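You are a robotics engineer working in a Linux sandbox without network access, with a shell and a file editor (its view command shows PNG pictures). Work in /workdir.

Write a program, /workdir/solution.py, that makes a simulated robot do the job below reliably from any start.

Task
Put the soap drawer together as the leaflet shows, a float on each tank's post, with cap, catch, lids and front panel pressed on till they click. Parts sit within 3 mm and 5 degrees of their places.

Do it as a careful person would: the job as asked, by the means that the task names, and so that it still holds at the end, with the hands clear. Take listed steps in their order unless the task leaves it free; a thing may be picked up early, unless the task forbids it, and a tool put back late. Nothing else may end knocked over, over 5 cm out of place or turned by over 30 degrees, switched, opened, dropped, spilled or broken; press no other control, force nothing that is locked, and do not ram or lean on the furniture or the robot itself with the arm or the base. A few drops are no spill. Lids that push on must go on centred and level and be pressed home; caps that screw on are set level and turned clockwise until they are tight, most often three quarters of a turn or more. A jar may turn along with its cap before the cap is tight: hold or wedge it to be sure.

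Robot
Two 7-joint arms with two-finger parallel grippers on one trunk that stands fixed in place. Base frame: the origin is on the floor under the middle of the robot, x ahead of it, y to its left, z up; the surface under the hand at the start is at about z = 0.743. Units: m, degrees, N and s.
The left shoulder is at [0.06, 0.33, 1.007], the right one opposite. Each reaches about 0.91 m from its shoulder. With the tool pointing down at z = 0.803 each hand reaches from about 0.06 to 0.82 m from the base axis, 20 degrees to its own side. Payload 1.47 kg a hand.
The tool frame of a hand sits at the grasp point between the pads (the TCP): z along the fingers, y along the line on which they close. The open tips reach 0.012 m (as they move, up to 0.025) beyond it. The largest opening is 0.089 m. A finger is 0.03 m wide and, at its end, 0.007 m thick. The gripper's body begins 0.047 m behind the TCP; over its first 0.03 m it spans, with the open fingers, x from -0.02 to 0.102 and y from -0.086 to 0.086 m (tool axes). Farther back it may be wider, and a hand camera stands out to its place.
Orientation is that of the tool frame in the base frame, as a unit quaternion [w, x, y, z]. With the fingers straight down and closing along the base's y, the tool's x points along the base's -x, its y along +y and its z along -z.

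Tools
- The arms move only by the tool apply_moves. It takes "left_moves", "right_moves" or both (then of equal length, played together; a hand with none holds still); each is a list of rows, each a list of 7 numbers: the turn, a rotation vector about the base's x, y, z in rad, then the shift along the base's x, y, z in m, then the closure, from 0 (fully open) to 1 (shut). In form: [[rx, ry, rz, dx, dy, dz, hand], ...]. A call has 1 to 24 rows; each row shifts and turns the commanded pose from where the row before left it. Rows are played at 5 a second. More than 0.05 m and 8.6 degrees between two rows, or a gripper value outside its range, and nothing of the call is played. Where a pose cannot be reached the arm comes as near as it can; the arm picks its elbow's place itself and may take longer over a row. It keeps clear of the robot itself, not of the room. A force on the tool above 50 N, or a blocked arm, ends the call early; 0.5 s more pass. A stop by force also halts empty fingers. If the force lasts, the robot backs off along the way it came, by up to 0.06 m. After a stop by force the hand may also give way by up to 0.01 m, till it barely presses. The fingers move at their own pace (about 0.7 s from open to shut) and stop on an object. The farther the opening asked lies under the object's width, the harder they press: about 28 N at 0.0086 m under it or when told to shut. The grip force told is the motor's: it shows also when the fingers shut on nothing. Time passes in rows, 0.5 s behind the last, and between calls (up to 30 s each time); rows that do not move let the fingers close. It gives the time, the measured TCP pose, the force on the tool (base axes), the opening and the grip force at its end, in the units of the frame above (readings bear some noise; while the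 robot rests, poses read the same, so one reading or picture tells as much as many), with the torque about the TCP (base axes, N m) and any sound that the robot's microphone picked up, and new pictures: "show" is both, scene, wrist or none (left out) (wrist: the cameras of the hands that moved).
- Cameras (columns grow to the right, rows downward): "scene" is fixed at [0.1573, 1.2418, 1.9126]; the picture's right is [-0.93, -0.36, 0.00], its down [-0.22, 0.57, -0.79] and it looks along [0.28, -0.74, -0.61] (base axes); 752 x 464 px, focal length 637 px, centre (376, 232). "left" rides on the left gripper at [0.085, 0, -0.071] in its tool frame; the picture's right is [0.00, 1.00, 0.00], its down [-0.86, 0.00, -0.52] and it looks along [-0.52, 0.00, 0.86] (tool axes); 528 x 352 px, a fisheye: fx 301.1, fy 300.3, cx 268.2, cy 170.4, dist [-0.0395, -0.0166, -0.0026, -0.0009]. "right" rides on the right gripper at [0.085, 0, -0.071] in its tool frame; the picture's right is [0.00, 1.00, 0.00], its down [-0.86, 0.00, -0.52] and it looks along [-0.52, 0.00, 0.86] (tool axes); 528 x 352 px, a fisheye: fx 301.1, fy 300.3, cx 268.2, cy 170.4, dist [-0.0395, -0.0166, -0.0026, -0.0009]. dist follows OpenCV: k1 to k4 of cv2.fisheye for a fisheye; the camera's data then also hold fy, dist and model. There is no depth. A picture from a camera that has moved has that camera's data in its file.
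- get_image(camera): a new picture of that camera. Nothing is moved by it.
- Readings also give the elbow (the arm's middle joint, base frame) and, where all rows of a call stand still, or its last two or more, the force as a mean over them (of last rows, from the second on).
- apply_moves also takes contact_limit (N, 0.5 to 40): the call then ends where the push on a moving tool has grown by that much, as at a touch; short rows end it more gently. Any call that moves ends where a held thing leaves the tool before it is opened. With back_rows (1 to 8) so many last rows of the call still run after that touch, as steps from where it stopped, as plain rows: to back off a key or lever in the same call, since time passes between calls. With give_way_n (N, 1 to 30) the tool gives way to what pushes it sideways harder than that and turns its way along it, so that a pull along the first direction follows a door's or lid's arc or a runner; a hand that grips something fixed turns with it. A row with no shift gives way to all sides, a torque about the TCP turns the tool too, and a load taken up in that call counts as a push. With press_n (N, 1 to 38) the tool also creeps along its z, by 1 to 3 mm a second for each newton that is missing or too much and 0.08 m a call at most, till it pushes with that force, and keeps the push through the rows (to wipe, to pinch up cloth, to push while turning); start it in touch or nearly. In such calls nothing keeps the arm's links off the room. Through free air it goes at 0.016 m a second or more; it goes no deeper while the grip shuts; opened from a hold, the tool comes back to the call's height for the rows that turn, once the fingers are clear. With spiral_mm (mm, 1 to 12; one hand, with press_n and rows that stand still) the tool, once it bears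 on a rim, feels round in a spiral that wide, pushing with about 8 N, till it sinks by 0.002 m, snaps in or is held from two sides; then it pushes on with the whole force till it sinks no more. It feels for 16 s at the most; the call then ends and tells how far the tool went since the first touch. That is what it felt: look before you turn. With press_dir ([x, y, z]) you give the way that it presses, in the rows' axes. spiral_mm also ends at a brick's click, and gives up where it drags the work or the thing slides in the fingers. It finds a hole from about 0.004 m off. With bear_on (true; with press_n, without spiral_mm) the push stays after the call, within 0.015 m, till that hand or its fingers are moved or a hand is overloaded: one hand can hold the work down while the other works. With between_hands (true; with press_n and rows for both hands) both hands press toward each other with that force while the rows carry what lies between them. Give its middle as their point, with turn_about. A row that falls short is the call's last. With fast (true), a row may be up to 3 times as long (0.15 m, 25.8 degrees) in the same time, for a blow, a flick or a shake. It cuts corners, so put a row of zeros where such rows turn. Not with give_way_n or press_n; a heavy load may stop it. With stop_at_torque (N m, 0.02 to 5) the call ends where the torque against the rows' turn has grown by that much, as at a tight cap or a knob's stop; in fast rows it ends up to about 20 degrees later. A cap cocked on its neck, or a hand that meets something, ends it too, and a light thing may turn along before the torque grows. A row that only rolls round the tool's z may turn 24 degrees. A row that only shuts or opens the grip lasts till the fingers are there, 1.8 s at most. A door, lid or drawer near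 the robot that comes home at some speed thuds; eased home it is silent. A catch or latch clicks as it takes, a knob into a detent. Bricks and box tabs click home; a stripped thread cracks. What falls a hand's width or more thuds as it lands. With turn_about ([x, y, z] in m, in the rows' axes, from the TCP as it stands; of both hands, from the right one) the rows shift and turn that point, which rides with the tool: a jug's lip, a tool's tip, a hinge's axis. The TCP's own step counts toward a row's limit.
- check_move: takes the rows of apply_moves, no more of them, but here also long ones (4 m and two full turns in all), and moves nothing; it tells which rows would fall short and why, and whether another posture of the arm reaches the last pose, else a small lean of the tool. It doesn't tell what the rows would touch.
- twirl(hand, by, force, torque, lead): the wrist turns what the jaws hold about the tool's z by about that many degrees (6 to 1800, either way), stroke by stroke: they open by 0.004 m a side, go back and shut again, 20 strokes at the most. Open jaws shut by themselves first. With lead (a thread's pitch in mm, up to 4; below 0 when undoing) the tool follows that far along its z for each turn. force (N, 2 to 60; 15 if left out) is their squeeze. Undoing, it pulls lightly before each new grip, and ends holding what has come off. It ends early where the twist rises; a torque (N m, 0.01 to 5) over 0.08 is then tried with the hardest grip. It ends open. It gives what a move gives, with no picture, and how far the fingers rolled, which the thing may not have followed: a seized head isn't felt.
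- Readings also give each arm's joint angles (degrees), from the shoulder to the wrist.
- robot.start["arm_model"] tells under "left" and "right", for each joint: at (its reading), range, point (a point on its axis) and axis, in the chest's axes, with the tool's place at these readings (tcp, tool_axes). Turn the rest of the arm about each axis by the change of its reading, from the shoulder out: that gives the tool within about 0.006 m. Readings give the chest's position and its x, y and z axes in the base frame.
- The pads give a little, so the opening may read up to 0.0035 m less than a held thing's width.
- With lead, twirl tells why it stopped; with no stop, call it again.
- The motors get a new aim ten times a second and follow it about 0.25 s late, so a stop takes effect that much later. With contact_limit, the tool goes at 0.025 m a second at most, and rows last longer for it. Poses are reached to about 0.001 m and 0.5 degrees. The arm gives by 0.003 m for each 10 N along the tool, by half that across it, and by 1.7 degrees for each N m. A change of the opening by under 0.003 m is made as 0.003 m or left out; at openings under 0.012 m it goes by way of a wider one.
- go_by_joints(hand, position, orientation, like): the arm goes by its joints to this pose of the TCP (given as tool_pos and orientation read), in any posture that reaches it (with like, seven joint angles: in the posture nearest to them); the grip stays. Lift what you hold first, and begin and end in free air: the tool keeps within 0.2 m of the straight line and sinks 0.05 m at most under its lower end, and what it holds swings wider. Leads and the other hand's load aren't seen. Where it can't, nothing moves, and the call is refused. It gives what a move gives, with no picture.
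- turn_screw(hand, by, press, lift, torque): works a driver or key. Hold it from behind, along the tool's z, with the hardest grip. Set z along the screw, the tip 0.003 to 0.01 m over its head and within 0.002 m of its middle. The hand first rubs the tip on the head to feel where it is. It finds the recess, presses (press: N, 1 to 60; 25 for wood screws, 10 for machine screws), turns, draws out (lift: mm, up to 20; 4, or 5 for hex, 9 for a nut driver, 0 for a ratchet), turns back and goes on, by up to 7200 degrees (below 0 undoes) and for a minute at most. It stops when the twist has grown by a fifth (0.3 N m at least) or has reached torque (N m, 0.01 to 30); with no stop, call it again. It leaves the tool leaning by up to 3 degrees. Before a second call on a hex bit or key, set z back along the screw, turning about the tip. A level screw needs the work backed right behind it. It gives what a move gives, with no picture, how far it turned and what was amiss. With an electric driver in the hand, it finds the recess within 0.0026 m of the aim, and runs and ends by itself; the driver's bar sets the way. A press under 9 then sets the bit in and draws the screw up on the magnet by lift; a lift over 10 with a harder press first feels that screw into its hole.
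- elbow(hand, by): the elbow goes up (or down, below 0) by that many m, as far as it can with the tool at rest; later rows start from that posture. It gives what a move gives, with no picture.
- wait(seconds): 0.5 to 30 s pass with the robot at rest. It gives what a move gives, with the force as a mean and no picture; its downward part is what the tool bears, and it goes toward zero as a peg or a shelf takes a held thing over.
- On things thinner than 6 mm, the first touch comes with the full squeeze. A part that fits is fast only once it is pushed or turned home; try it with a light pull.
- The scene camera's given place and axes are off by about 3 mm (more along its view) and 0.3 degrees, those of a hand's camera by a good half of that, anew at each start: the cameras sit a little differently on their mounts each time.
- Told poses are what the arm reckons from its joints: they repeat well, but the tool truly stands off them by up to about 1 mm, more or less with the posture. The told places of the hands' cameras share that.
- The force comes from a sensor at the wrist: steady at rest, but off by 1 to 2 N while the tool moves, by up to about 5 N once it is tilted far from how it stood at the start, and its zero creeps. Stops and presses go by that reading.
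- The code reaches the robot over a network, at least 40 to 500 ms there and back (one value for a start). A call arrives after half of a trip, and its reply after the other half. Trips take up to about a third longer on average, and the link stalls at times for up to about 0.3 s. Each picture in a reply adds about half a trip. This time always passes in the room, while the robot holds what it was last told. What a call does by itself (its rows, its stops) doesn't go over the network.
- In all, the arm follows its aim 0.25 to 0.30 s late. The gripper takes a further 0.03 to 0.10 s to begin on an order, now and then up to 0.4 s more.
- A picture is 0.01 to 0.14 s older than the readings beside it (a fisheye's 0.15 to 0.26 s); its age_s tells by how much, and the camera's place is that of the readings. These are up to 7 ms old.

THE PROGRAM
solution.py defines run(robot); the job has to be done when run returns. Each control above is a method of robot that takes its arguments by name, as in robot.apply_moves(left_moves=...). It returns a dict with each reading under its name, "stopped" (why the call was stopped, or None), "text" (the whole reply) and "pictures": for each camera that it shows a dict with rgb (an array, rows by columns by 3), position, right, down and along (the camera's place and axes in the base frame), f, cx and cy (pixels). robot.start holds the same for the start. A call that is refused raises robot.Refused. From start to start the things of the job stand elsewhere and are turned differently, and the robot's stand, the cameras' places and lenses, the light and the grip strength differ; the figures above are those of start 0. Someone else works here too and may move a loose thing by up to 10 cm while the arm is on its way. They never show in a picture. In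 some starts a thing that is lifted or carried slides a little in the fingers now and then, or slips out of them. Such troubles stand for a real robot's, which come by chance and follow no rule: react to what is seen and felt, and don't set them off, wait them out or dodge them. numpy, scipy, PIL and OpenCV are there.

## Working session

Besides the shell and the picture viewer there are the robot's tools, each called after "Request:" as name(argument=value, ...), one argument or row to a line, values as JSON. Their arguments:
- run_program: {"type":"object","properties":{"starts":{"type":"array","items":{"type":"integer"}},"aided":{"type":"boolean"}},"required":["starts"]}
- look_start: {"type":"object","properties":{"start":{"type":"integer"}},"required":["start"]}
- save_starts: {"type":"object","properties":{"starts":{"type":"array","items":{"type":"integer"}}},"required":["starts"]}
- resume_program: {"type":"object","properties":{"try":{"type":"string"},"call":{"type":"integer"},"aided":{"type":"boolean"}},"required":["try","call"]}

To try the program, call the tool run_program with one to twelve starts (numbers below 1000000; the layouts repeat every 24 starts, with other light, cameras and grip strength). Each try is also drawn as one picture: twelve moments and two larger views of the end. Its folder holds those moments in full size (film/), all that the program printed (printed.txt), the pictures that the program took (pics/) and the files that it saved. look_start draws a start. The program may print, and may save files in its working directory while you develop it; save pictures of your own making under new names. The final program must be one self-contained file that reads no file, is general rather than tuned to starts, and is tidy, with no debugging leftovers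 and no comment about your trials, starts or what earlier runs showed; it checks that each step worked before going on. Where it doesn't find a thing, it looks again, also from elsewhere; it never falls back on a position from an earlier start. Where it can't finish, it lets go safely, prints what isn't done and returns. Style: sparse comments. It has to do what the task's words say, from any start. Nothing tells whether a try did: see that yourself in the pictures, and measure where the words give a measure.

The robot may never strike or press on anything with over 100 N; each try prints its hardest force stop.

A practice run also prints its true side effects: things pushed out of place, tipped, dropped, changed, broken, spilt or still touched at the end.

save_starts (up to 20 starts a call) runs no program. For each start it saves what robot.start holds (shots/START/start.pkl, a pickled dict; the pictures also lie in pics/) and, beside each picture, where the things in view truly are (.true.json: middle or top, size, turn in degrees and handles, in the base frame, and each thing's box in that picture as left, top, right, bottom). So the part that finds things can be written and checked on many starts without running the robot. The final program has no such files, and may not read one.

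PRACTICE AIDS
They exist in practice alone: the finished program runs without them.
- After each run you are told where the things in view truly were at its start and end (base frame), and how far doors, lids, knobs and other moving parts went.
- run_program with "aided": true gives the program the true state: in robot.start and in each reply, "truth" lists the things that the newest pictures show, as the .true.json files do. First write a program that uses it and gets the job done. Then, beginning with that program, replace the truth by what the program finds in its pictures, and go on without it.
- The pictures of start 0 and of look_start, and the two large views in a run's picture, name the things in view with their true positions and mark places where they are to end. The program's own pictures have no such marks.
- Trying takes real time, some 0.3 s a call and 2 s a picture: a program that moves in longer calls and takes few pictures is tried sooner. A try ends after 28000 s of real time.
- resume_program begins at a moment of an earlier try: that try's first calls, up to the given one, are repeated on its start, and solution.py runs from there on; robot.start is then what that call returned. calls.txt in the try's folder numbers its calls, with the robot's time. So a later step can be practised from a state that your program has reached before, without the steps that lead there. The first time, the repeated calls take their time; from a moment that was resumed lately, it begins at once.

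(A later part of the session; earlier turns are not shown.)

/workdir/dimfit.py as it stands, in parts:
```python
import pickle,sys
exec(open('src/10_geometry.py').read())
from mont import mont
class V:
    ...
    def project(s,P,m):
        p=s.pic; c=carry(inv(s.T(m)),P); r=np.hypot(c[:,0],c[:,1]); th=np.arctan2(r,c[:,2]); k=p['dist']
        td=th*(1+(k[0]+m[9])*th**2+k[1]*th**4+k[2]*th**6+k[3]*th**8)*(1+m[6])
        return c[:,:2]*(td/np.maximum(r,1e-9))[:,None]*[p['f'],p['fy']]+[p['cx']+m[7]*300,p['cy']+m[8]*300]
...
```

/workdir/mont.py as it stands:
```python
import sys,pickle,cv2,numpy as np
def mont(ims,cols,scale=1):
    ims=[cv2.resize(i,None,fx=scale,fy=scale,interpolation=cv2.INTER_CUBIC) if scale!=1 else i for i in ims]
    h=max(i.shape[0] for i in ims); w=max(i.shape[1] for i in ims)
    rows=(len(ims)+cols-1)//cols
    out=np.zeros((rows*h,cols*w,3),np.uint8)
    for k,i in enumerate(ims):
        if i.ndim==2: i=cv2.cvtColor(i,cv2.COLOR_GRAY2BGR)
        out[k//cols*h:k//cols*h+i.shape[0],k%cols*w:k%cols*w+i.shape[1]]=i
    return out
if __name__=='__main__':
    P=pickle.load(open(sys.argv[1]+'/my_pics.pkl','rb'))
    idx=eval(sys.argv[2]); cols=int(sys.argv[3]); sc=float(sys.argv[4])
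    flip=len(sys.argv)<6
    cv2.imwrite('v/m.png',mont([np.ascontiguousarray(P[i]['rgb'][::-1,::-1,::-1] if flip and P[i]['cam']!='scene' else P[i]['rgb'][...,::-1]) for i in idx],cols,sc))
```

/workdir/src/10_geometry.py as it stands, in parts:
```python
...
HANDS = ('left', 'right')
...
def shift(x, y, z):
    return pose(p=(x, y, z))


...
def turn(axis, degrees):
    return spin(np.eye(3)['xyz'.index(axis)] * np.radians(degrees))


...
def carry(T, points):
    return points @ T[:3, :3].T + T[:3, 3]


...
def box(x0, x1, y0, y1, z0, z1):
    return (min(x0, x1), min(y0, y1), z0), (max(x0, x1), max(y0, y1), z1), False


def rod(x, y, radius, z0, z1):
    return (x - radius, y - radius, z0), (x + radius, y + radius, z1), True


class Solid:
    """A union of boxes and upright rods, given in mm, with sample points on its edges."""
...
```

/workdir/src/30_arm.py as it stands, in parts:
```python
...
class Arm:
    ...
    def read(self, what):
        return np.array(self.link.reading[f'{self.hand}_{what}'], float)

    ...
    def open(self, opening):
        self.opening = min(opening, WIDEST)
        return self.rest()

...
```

Request:
run_program(
  starts=[24,26,31,33,40,47],
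  aided=true,
)

```text
start 24: the program ran to its end; ended at 74 s after 28 calls; force stops 0; side effects: none; picture: runs/007_start24/film.png
truly, at the start (base frame, m): soap drawer middle [0.609, -0.055, 0.767], turned -58.0 degrees; blue detergent tank middle [0.636, 0.146, 0.769], turned 90.0 degrees; tank float middle [0.628, 0.309, 0.749], turned 104.0 degrees; pink softener tank middle [0.56, -0.249, 0.769], turned -104.0 degrees; tank float middle [0.406, -0.329, 0.749], turned 111.0 degrees; powder flap middle [0.763, -0.446, 0.774], turned -66.0 degrees; blue tank lid middle [0.545, -0.338, 0.751], turned -84.0 degrees; pink tank lid middle [0.583, 0.246, 0.751], turned -101.0 degrees; siphon cap middle [0.706, -0.349, 0.758], turned -133.0 degrees; release catch middle [0.73, 0.274, 0.75], turned 102.0 degrees; drawer front panel middle [0.796, 0.209, 0.775], turned -100.0 degrees
truly, at the end (base frame, m): soap drawer middle [0.609, -0.055, 0.767], turned -58.0 degrees; blue detergent tank middle [0.636, 0.146, 0.769], turned 90.0 degrees; tank float middle [0.628, 0.309, 0.749], turned 104.0 degrees; pink softener tank middle [0.56, -0.249, 0.769], turned -104.0 degrees; tank float middle [0.406, -0.329, 0.749], turned 111.0 degrees; powder flap middle [0.763, -0.446, 0.774], turned -66.0 degrees; blue tank lid middle [0.545, -0.338, 0.751], turned -84.0 degrees; pink tank lid middle [0.583, 0.246, 0.751], turned -101.0 degrees; siphon cap middle [0.706, -0.349, 0.758], turned -133.0 degrees; release catch middle [0.73, 0.274, 0.75], turned 102.0 degrees; drawer front panel middle [0.796, 0.209, 0.775], turned -100.0 degrees; slotted rest middle [0.761, -0.446, 0.748], turned -66.0 degrees; trinket dish middle [0.92, -0.636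, 0.752], turned -108.0 degrees
t 74.0 [array([ 15.6,   2.2, -42.9, 112.1,  23.8,  40.4, -41.9]), array([-33.8,   1.4,   7.3, 112.3,  20.7,  39.9, -39.3])]

start 26: the program ran to its end; ended at 64 s after 26 calls; force stops 0; side effects: none; picture: runs/007_start26/film.png
truly, at the start (base frame, m): soap drawer middle [0.683, -0.009, 0.769], turned 174.0 degrees; blue detergent tank middle [0.609, 0.18, 0.771], turned -93.0 degrees; tank float middle [0.665, 0.362, 0.751], turned 81.0 degrees; pink softener tank middle [0.677, -0.208, 0.771], turned -92.0 degrees; tank float middle [0.534, -0.251, 0.751], turned 63.0 degrees; powder flap middle [0.678, -0.376, 0.776], turned -81.0 degrees; blue tank lid middle [0.657, -0.277, 0.753], turned -88.0 degrees; pink tank lid middle [0.691, 0.296, 0.753], turned -97.0 degrees; siphon cap middle [0.781, -0.28, 0.768], turned 100.0 degrees; release catch middle [0.72, 0.412, 0.752], turned -93.0 degrees; drawer front panel middle [0.818, 0.317, 0.777], turned -93.0 degrees
truly, at the end (base frame, m): soap drawer middle [0.683, -0.009, 0.769], turned 174.0 degrees; blue detergent tank middle [0.609, 0.18, 0.771], turned -93.0 degrees; tank float middle [0.665, 0.362, 0.751], turned 81.0 degrees; pink softener tank middle [0.677, -0.208, 0.771], turned -92.0 degrees; tank float middle [0.534, -0.251, 0.751], turned 63.0 degrees; powder flap middle [0.678, -0.376, 0.776], turned -81.0 degrees; blue tank lid middle [0.657, -0.277, 0.753], turned -88.0 degrees; pink tank lid middle [0.691, 0.296, 0.753], turned -97.0 degrees; siphon cap middle [0.781, -0.28, 0.768], turned 100.0 degrees; release catch middle [0.72, 0.412, 0.752], turned -93.0 degrees; drawer front panel middle [0.818, 0.317, 0.777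], turned -93.0 degrees; slotted rest middle [0.676, -0.376, 0.75], turned -81.0 degrees
t 64.0 [array([  3.1,   2. , -30.2, 111.8,  23. ,  40.4, -40.9]), array([-25.5,   1.9,  -1.3, 111.9,  21.5,  40.1, -40.2])]

start 31: the program ran to its end; ended at 79 s after 27 calls; force stops 0; side effects: none; picture: runs/007_start31/film.png
truly, at the start (base frame, m): soap drawer middle [0.658, -0.009, 0.759], turned 86.0 degrees; blue detergent tank middle [0.651, 0.189, 0.761], turned -84.0 degrees; tank float middle [0.526, 0.37, 0.741], turned -44.0 degrees; pink softener tank middle [0.631, -0.196, 0.761], turned -83.0 degrees; tank float middle [0.634, -0.262, 0.741], turned 103.0 degrees; powder flap middle [0.764, -0.394, 0.766], turned -51.0 degrees; blue tank lid middle [0.749, -0.276, 0.743], turned -82.0 degrees; pink tank lid middle [0.579, 0.269, 0.743], turned -97.0 degrees; siphon cap middle [0.813, -0.198, 0.758], turned 82.0 degrees; release catch middle [0.713, 0.395, 0.742], turned 26.0 degrees; drawer front panel middle [0.775, 0.353, 0.767], turned -87.0 degrees
truly, at the end (base frame, m): soap drawer middle [0.658, -0.009, 0.759], turned 86.0 degrees; blue detergent tank middle [0.651, 0.189, 0.761], turned -84.0 degrees; tank float middle [0.526, 0.37, 0.741], turned -44.0 degrees; pink softener tank middle [0.631, -0.196, 0.761], turned -83.0 degrees; tank float middle [0.634, -0.262, 0.741], turned 103.0 degrees; powder flap middle [0.764, -0.394, 0.766], turned -51.0 degrees; blue tank lid middle [0.749, -0.276, 0.743], turned -82.0 degrees; pink tank lid middle [0.579, 0.269, 0.743], turned -97.0 degrees; siphon cap middle [0.813, -0.198, 0.758], turned 82.0 degrees; release catch middle [0.713, 0.395, 0.742], turned 26.0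 degrees; drawer front panel middle [0.775, 0.353, 0.767], turned -87.0 degrees; slotted rest middle [0.763, -0.395, 0.74], turned -51.0 degrees; pillar candle middle [0.962, 0.595, 0.792], turned -72.0 degrees
t 79.1 [array([  2.3,   1.5, -29.4, 112.5,  22.8,  40. , -40.8]), array([-36.4,   1.8,   9.8, 111.6,  20.3,  40.7, -39.3])]

start 33: the program ran to its end; ended at 67 s after 26 calls; force stops 0; side effects: none; picture: runs/007_start33/film.png
truly, at the start (base frame, m): soap drawer middle [0.695, -0.027, 0.775], turned 168.0 degrees; blue detergent tank middle [0.662, 0.184, 0.777], turned -100.0 degrees; tank float middle [0.727, 0.385, 0.757], turned 96.0 degrees; pink softener tank middle [0.619, -0.204, 0.777], turned -93.0 degrees; tank float middle [0.493, -0.382, 0.757], turned -16.0 degrees; powder flap middle [0.777, -0.417, 0.782], turned -86.0 degrees; blue tank lid middle [0.619, -0.293, 0.759], turned -81.0 degrees; pink tank lid middle [0.704, 0.27, 0.759], turned -110.0 degrees; siphon cap middle [0.749, -0.288, 0.774], turned 81.0 degrees; release catch middle [0.589, 0.303, 0.758], turned 121.0 degrees; drawer front panel middle [0.866, 0.23, 0.783], turned -86.0 degrees
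truly, at the end (base frame, m): soap drawer middle [0.695, -0.027, 0.775], turned 168.0 degrees; blue detergent tank middle [0.662, 0.184, 0.777], turned -100.0 degrees; tank float middle [0.727, 0.385, 0.757], turned 96.0 degrees; pink softener tank middle [0.619, -0.204, 0.777], turned -93.0 degrees; tank float middle [0.493, -0.382, 0.757], turned -16.0 degrees; powder flap middle [0.777, -0.417, 0.782], turned -86.0 degrees; blue tank lid middle [0.619, -0.293, 0.759], turned -81.0 degrees; pink tank lid middle [0.704, 0.27, 0.759], turned -110.0 degrees; siphon cap middle [0.749, -0.288, 0.774], turned 81.0 degrees; release catch middle [0.589, 0.303, 0.758], turned 121.0 degrees; drawer front panel middle [0.866, 0.23, 0.783], turned -86.0 degrees; slotted rest middle [0.775, -0.417, 0.756], turned -86.0 degrees
t 66.7 [array([  2.7,   1.7, -29.6, 112.4,  22.5,  39.9, -40.4]), array([-28.1,   1.6,   1.4, 112.1,  21.5,  40. , -39.8])]

start 40: the program ran to its end; ended at 76 s after 27 calls; force stops 0; side effects: none; picture: runs/007_start40/film.png
truly, at the start (base frame, m): soap drawer middle [0.55, 0.175, 0.763], turned 95.0 degrees; blue detergent tank middle [0.466, 0.373, 0.765], turned -85.0 degrees; tank float middle [0.444, 0.466, 0.745], turned -129.0 degrees; pink softener tank middle [0.541, 0.022, 0.765], turned -87.0 degrees; tank float middle [0.521, -0.179, 0.745], turned 84.0 degrees; powder flap middle [0.667, -0.217, 0.77], turned -87.0 degrees; blue tank lid middle [0.662, -0.121, 0.747], turned -90.0 degrees; pink tank lid middle [0.561, 0.462, 0.747], turned -102.0 degrees; siphon cap middle [0.657, -0.018, 0.755], turned 131.0 degrees; release catch middle [0.59, 0.563, 0.746], turned -113.0 degrees; drawer front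 panel middle [0.702, 0.442, 0.771], turned -89.0 degrees
truly, at the end (base frame, m): soap drawer middle [0.55, 0.175, 0.763], turned 95.0 degrees; blue detergent tank middle [0.466, 0.373, 0.765], turned -85.0 degrees; tank float middle [0.444, 0.466, 0.745], turned -129.0 degrees; pink softener tank middle [0.541, 0.022, 0.765], turned -87.0 degrees; tank float middle [0.521, -0.179, 0.745], turned 84.0 degrees; powder flap middle [0.667, -0.217, 0.77], turned -87.0 degrees; blue tank lid middle [0.662, -0.121, 0.747], turned -90.0 degrees; pink tank lid middle [0.561, 0.462, 0.747], turned -102.0 degrees; siphon cap middle [0.657, -0.018, 0.755], turned 131.0 degrees; release catch middle [0.59, 0.563, 0.746], turned -113.0 degrees; drawer front panel middle [0.702, 0.442, 0.771], turned -89.0 degrees
t 76.1 [array([ 14.6,   2. , -41.5, 112.3,  23.2,  39.7, -41.1]), array([-27. ,   1.6,   0.2, 112.4,  21.5,  39.8, -40.4])]

start 47: the program ran to its end; ended at 66 s after 27 calls; force stops 0; side effects: none; picture: runs/007_start47/film.png
truly, at the start (base frame, m): soap drawer middle [0.579, 0.265, 0.766], turned 76.0 degrees; blue detergent tank middle [0.546, 0.458, 0.768], turned -72.0 degrees; tank float middle [0.571, 0.625, 0.748], turned 88.0 degrees; pink softener tank middle [0.605, 0.068, 0.768], turned -78.0 degrees; tank float middle [0.633, -0.113, 0.748], turned 96.0 degrees; powder flap middle [0.801, -0.083, 0.773], turned -87.0 degrees; blue tank lid middle [0.64, -0.011, 0.75], turned -87.0 degrees; pink tank lid middle [0.519, 0.555, 0.75], turned -88.0 degrees; siphon cap middle [0.762, 0.097, 0.757], turned 13.0 degrees; release catch middle [0.549, 0.671, 0.749], turned -103.0 degrees; drawer front panel middle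 [0.709, 0.576, 0.75], turned -121.0 degrees; leaflet middle [0.89, 0.327, 0.872], turned -85.0 degrees
truly, at the end (base frame, m): soap drawer middle [0.579, 0.265, 0.766], turned 76.0 degrees; blue detergent tank middle [0.546, 0.458, 0.768], turned -72.0 degrees; tank float middle [0.571, 0.625, 0.748], turned 88.0 degrees; pink softener tank middle [0.605, 0.068, 0.768], turned -78.0 degrees; tank float middle [0.633, -0.113, 0.748], turned 96.0 degrees; powder flap middle [0.801, -0.083, 0.773], turned -87.0 degrees; blue tank lid middle [0.64, -0.011, 0.75], turned -87.0 degrees; pink tank lid middle [0.519, 0.555, 0.75], turned -88.0 degrees; siphon cap middle [0.762, 0.097, 0.757], turned 13.0 degrees; release catch middle [0.549, 0.671, 0.749], turned -103.0 degrees; drawer front panel middle [0.709, 0.576, 0.75], turned -121.0 degrees; leaflet middle [0.89, 0.327, 0.872], turned -85.0 degrees
t 66.0 [array([ 10.9,   1.9, -37.8, 112.4,  23.1,  39.8, -40.7]), array([-23.6,   1.9,  -3.2, 112. ,  21.7,  40. , -40.4])]
```

```bash
ls /workdir/runs
```

```text
003_start16
004_start14
005_start17
006_start17
007_start24
007_start26
007_start31
007_start33
007_start40
007_start47
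```

```bash
cd /workdir && python3 mont.py runs/007_start33 "range(12)" 3 1 x && cp v/m.png v/m2.png && python3 - <<'EOF'
import pickle,cv2
from mont import mont
ims=[]
for n,idx in ((24,(2,4,7)),(26,(2,3,7)),(31,(0,3,7)),(40,(0,2,8)),(47,(0,2,8))):
    P=pickle.load(open(f'runs/007_start{n}/my_pics.pkl','rb')); ims+=[P[i]['rgb'][...,::-1] for i in idx]
cv2.imwrite('v/m.png',mont(ims,3))
EOF
```

```text
(no output)
```

View /workdir/v/m2.png

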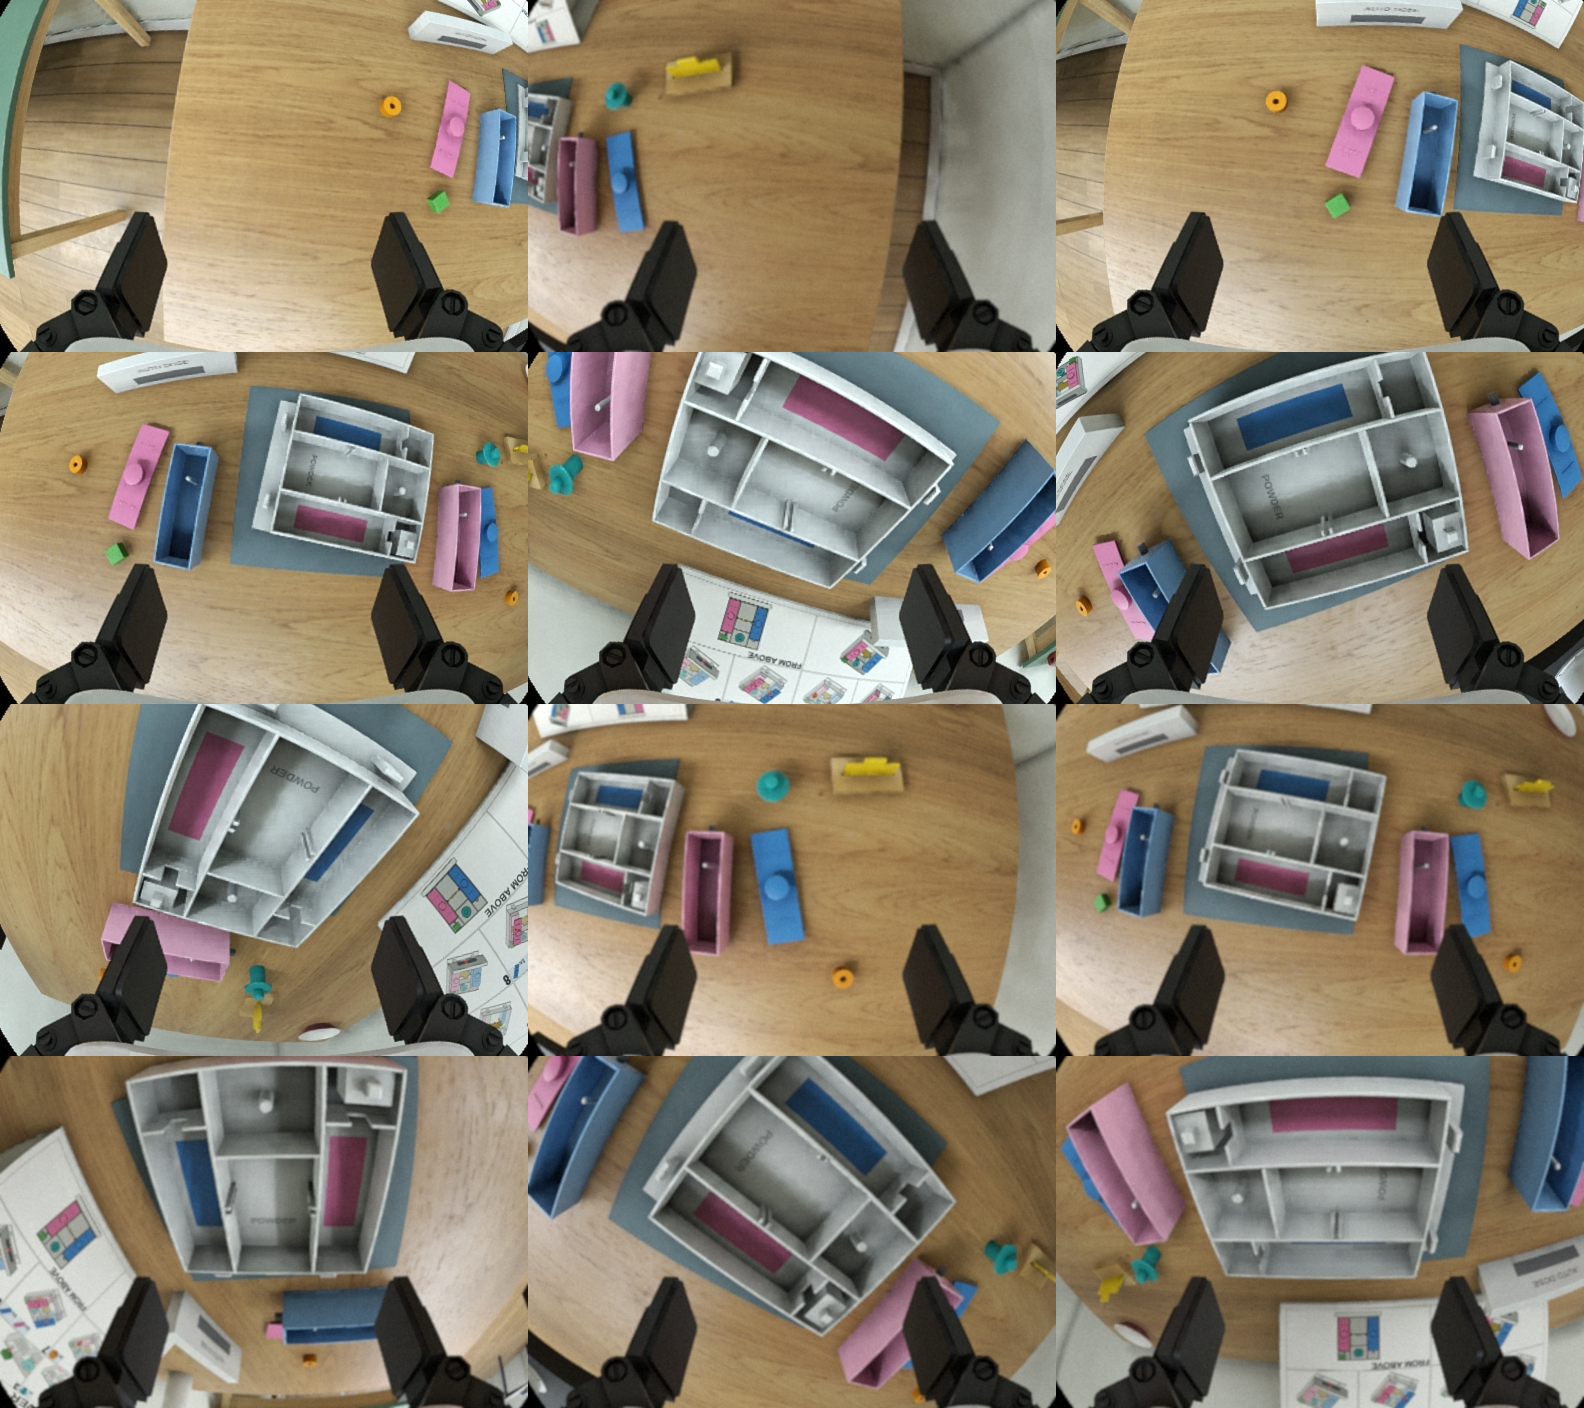

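View /workdir/v/m.png

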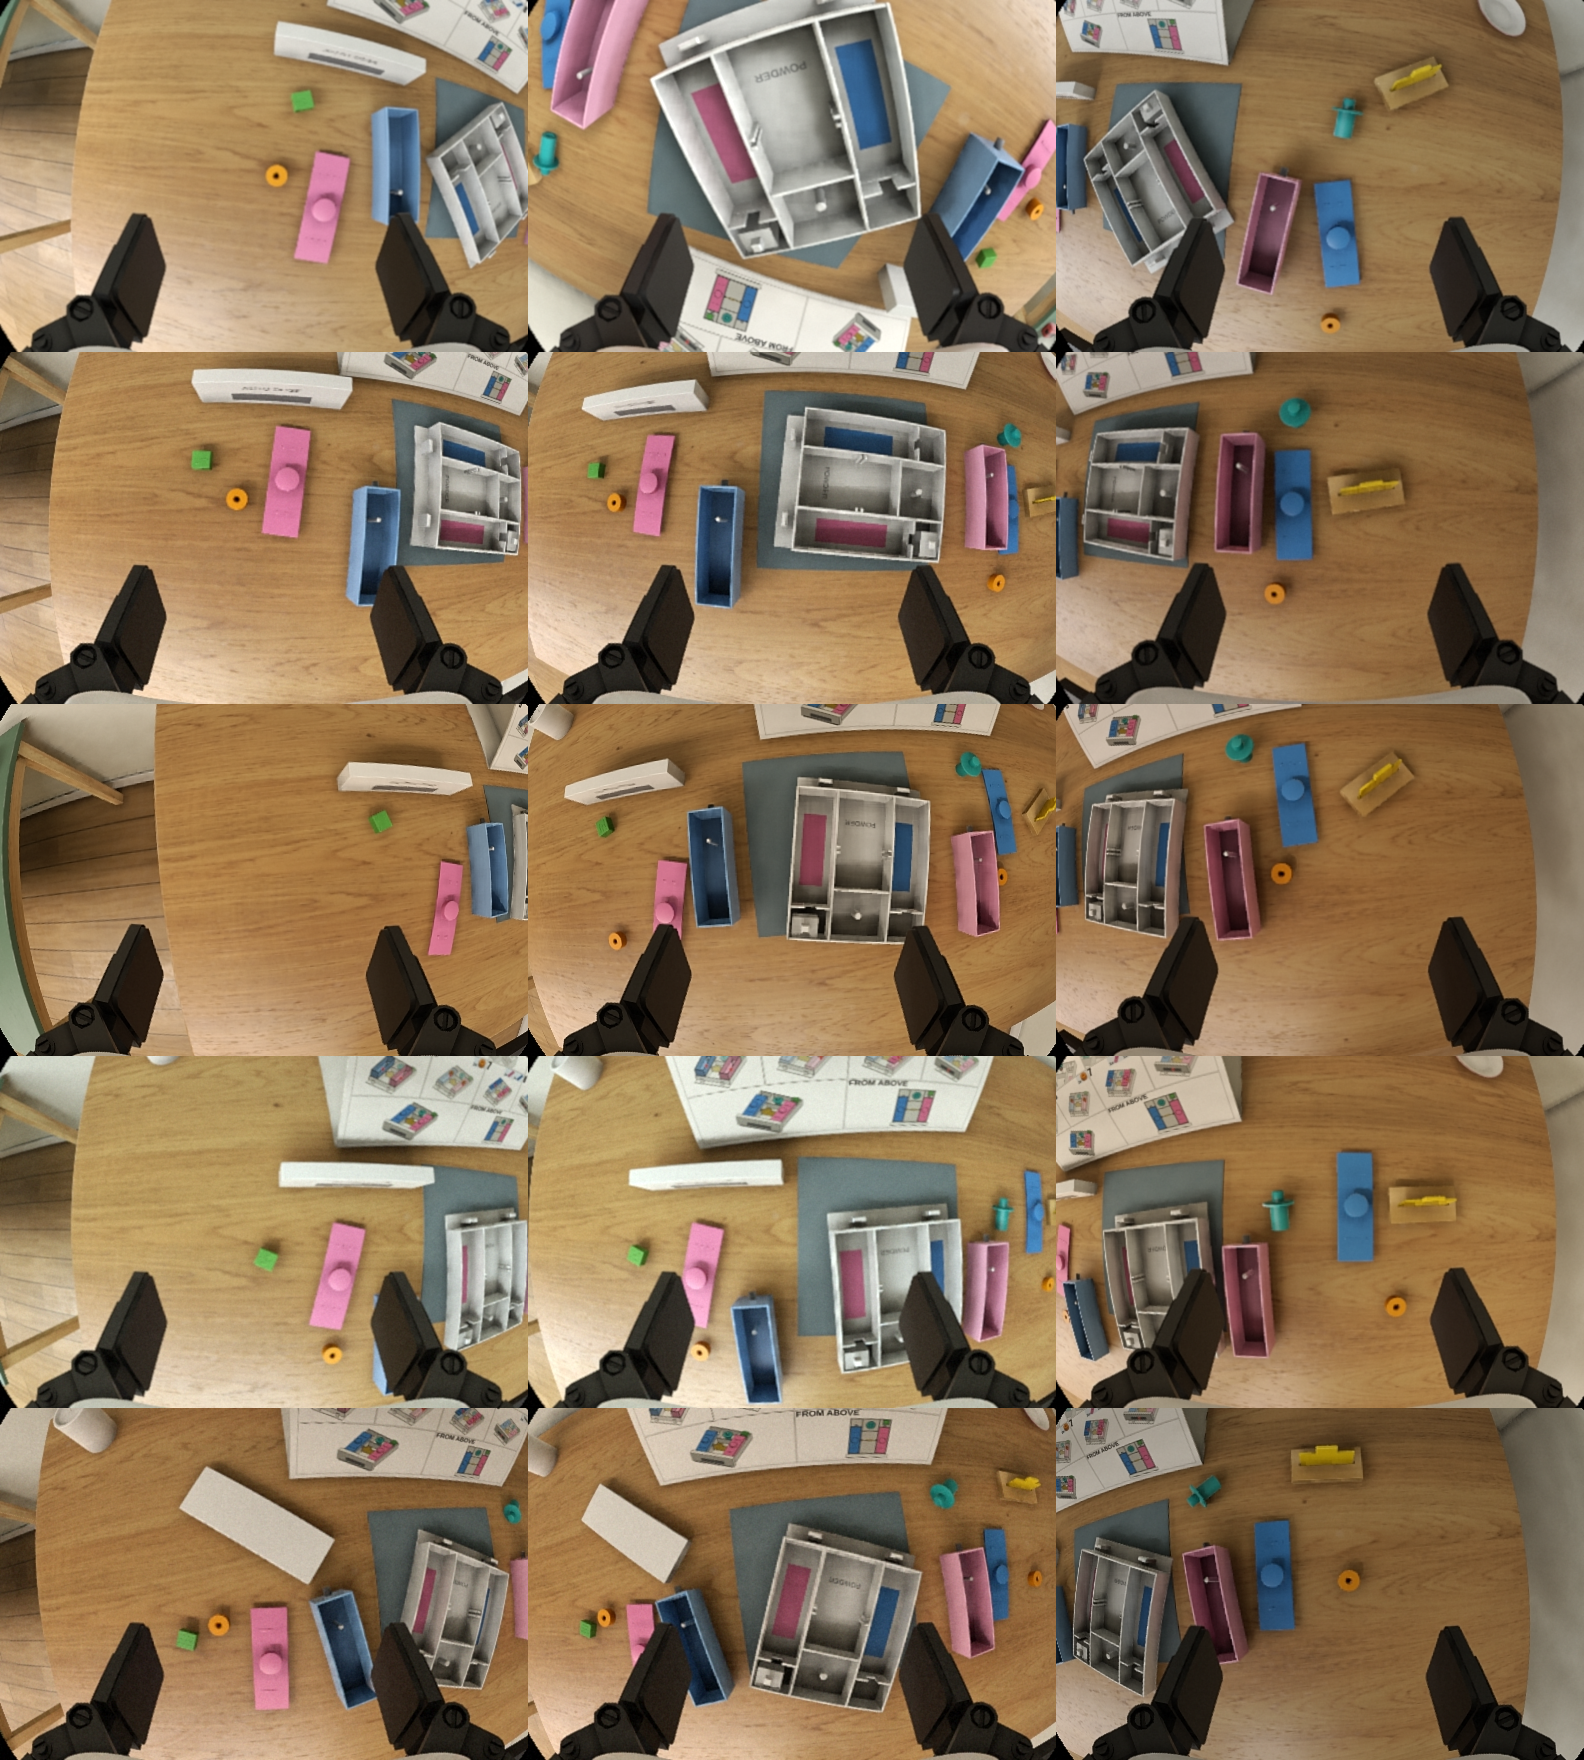

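```bash
cd /workdir && cat > colstat.py <<'EOF'
import pickle,glob
exec(open('src/10_geometry.py').read()); exec(open('src/30_arm.py').read())
from dimfit import V
from mont import mont
S={'soap drawer':Solid([box(-30,30,-80,105,0,40)]),'blue detergent tank':Solid([box(-24.5,24.5,-81.5,69.5,0,58)]),'blue tank lid':Solid([box(-24.5,24.5,-75.5,75.5,6,9)]),
 'tank float':Solid([rod(0,0,14,0,18)]),'powder flap':Solid([box(-36,36,-3,3,14,45)]),'siphon cap':Solid([rod(0,0,11,0,45)]),'release catch':Solid([box(-13,13,-12,12,0,20)]),'drawer front panel':Solid([box(-103,103,-10,10,36,70)]),'slotted rest':Solid([box(-50,50,-25,-8,0,16)])}
S['pink softener tank']=S['blue detergent tank']; S['pink tank lid']=S['blue tank lid']
col={'soap drawer':(200,200,200),'blue detergent tank':(255,180,120),'blue tank lid':(255,60,0),'tank float':(0,130,255),'powder flap':(0,255,255),'siphon cap':(200,200,0),'release catch':(0,255,0),'drawer front panel':(255,255,255),'slotted rest':(0,0,255),'pink softener tank':(200,170,255),'pink tank lid':(200,0,255)}
out=[]
for f in sorted(glob.glob('runs/00[457]*/my_pics.pkl')):
    P=pickle.load(open(f,'rb'))
    for h in HANDS:
        im=np.zeros((300,360,3),np.uint8); layers=[]; whites=[]
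        for p in [p for p in P if p['cam']==h and p.get('truth')][:14]:
            v=V(p); hsv=cv2.cvtColor(cv2.GaussianBlur(p['rgb'].astype(np.float32)/255,(0,0),0.8),cv2.COLOR_RGB2HSV)
            def put(m,c):
                q=hsv[m&(hsv[...,2]>0.2)]; return (np.clip(299-q[:,1]*299,0,299).astype(int),((q[:,0]+60)%360).astype(int)),c
            layers.insert(0,put(np.random.rand(352,528)<0.1,(70,70,70)))
            for t in p['truth']:
                if t['name'] not in S or t['tilt']>10: continue
                T=shift(t['centre'][0],t['centre'][1],t['foot_top_z'][0])@turn('z',t['yaw']); uv=v.project(carry(T,S[t['name']].points),np.zeros(10))
                m=np.zeros((352,528),np.uint8); cv2.fillConvexPoly(m,cv2.convexHull(uv.astype(np.int32)),1); m=(cv2.erode(m,np.ones((7,7)))>0)&(v.dark==0)
                if t['name']=='soap drawer' and m.sum()>2000: w=np.median(p['rgb'][m],0); whites.append((w[[0,2]]/w[1]).round(2).tolist())
                layers.append(put(m&(np.random.rand(352,528)<200/max(m.sum(),1)),col[t['name']]))
        for ij,c in layers: im[ij]=c
        im[::30,::4]=120; im[::4,::30]=120; im[:,0]=255; im[0]=255; out.append(im); print(f[5:17],h,whites[:6])
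cv2.imwrite('v/m.png',mont(out,4,1.2))
EOF
python3 colstat.py
```

```text
004_start14/ left [[1.12, 0.86], [1.12, 0.84], [1.12, 0.85], [1.13, 0.84], [1.13, 0.84], [1.12, 0.85]]
004_start14/ right [[1.07, 0.88], [1.08, 0.86], [1.08, 0.86], [1.08, 0.87], [1.4, 0.59], [1.38, 0.58]]
005_start17/ left [[1.05, 0.91], [1.05, 0.91], [1.05, 0.89], [1.04, 0.92], [1.05, 0.92], [1.05, 0.92]]
005_start17/ right [[1.03, 0.9], [1.03, 0.9], [1.02, 0.88]]
007_start24/ left [[0.99, 0.97], [1.0, 0.96], [0.99, 0.96], [0.99, 0.94], [0.99, 0.96]]
007_start24/ right [[1.0, 0.97], [0.99, 0.97], [0.98, 0.97], [0.99, 0.96], [0.99, 0.98]]
007_start26/ left [[1.02, 0.94], [1.02, 0.93], [1.02, 0.93], [1.03, 0.91], [1.02, 0.93]]
007_start26/ right [[1.07, 0.9], [1.06, 0.91], [1.06, 0.9], [1.06, 0.9], [1.05, 0.93]]
007_start31/ left [[1.07, 0.89], [1.08, 0.88], [1.08, 0.87], [1.09, 0.87], [1.08, 0.88]]
007_start31/ right [[1.08, 0.89], [1.1, 0.89], [1.09, 0.88], [1.09, 0.89], [1.09, 0.9]]
007_start33/ left [[0.93, 1.0], [0.93, 1.0], [0.92, 1.0], [0.92, 0.97], [0.93, 1.0]]
007_start33/ right [[0.99, 0.95], [0.96, 0.97], [0.97, 0.97], [0.96, 0.96], [0.97, 0.99]]
007_start40/ left [[0.98, 0.96], [0.98, 0.94], [0.99, 0.91], [0.98, 0.93], [0.98, 0.91], [0.98, 0.95]]
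007_start40/ right [[1.08, 0.85], [1.09, 0.86], [1.09, 0.86], [1.08, 0.86], [1.07, 0.87]]
007_start47/ left [[1.07, 0.91], [1.06, 0.9], [1.06, 0.9], [1.07, 0.9], [1.07, 0.9], [1.06, 0.9]]
007_start47/ right [[1.02, 0.92], [1.01, 0.93], [1.03, 0.93], [1.03, 0.94]]
```

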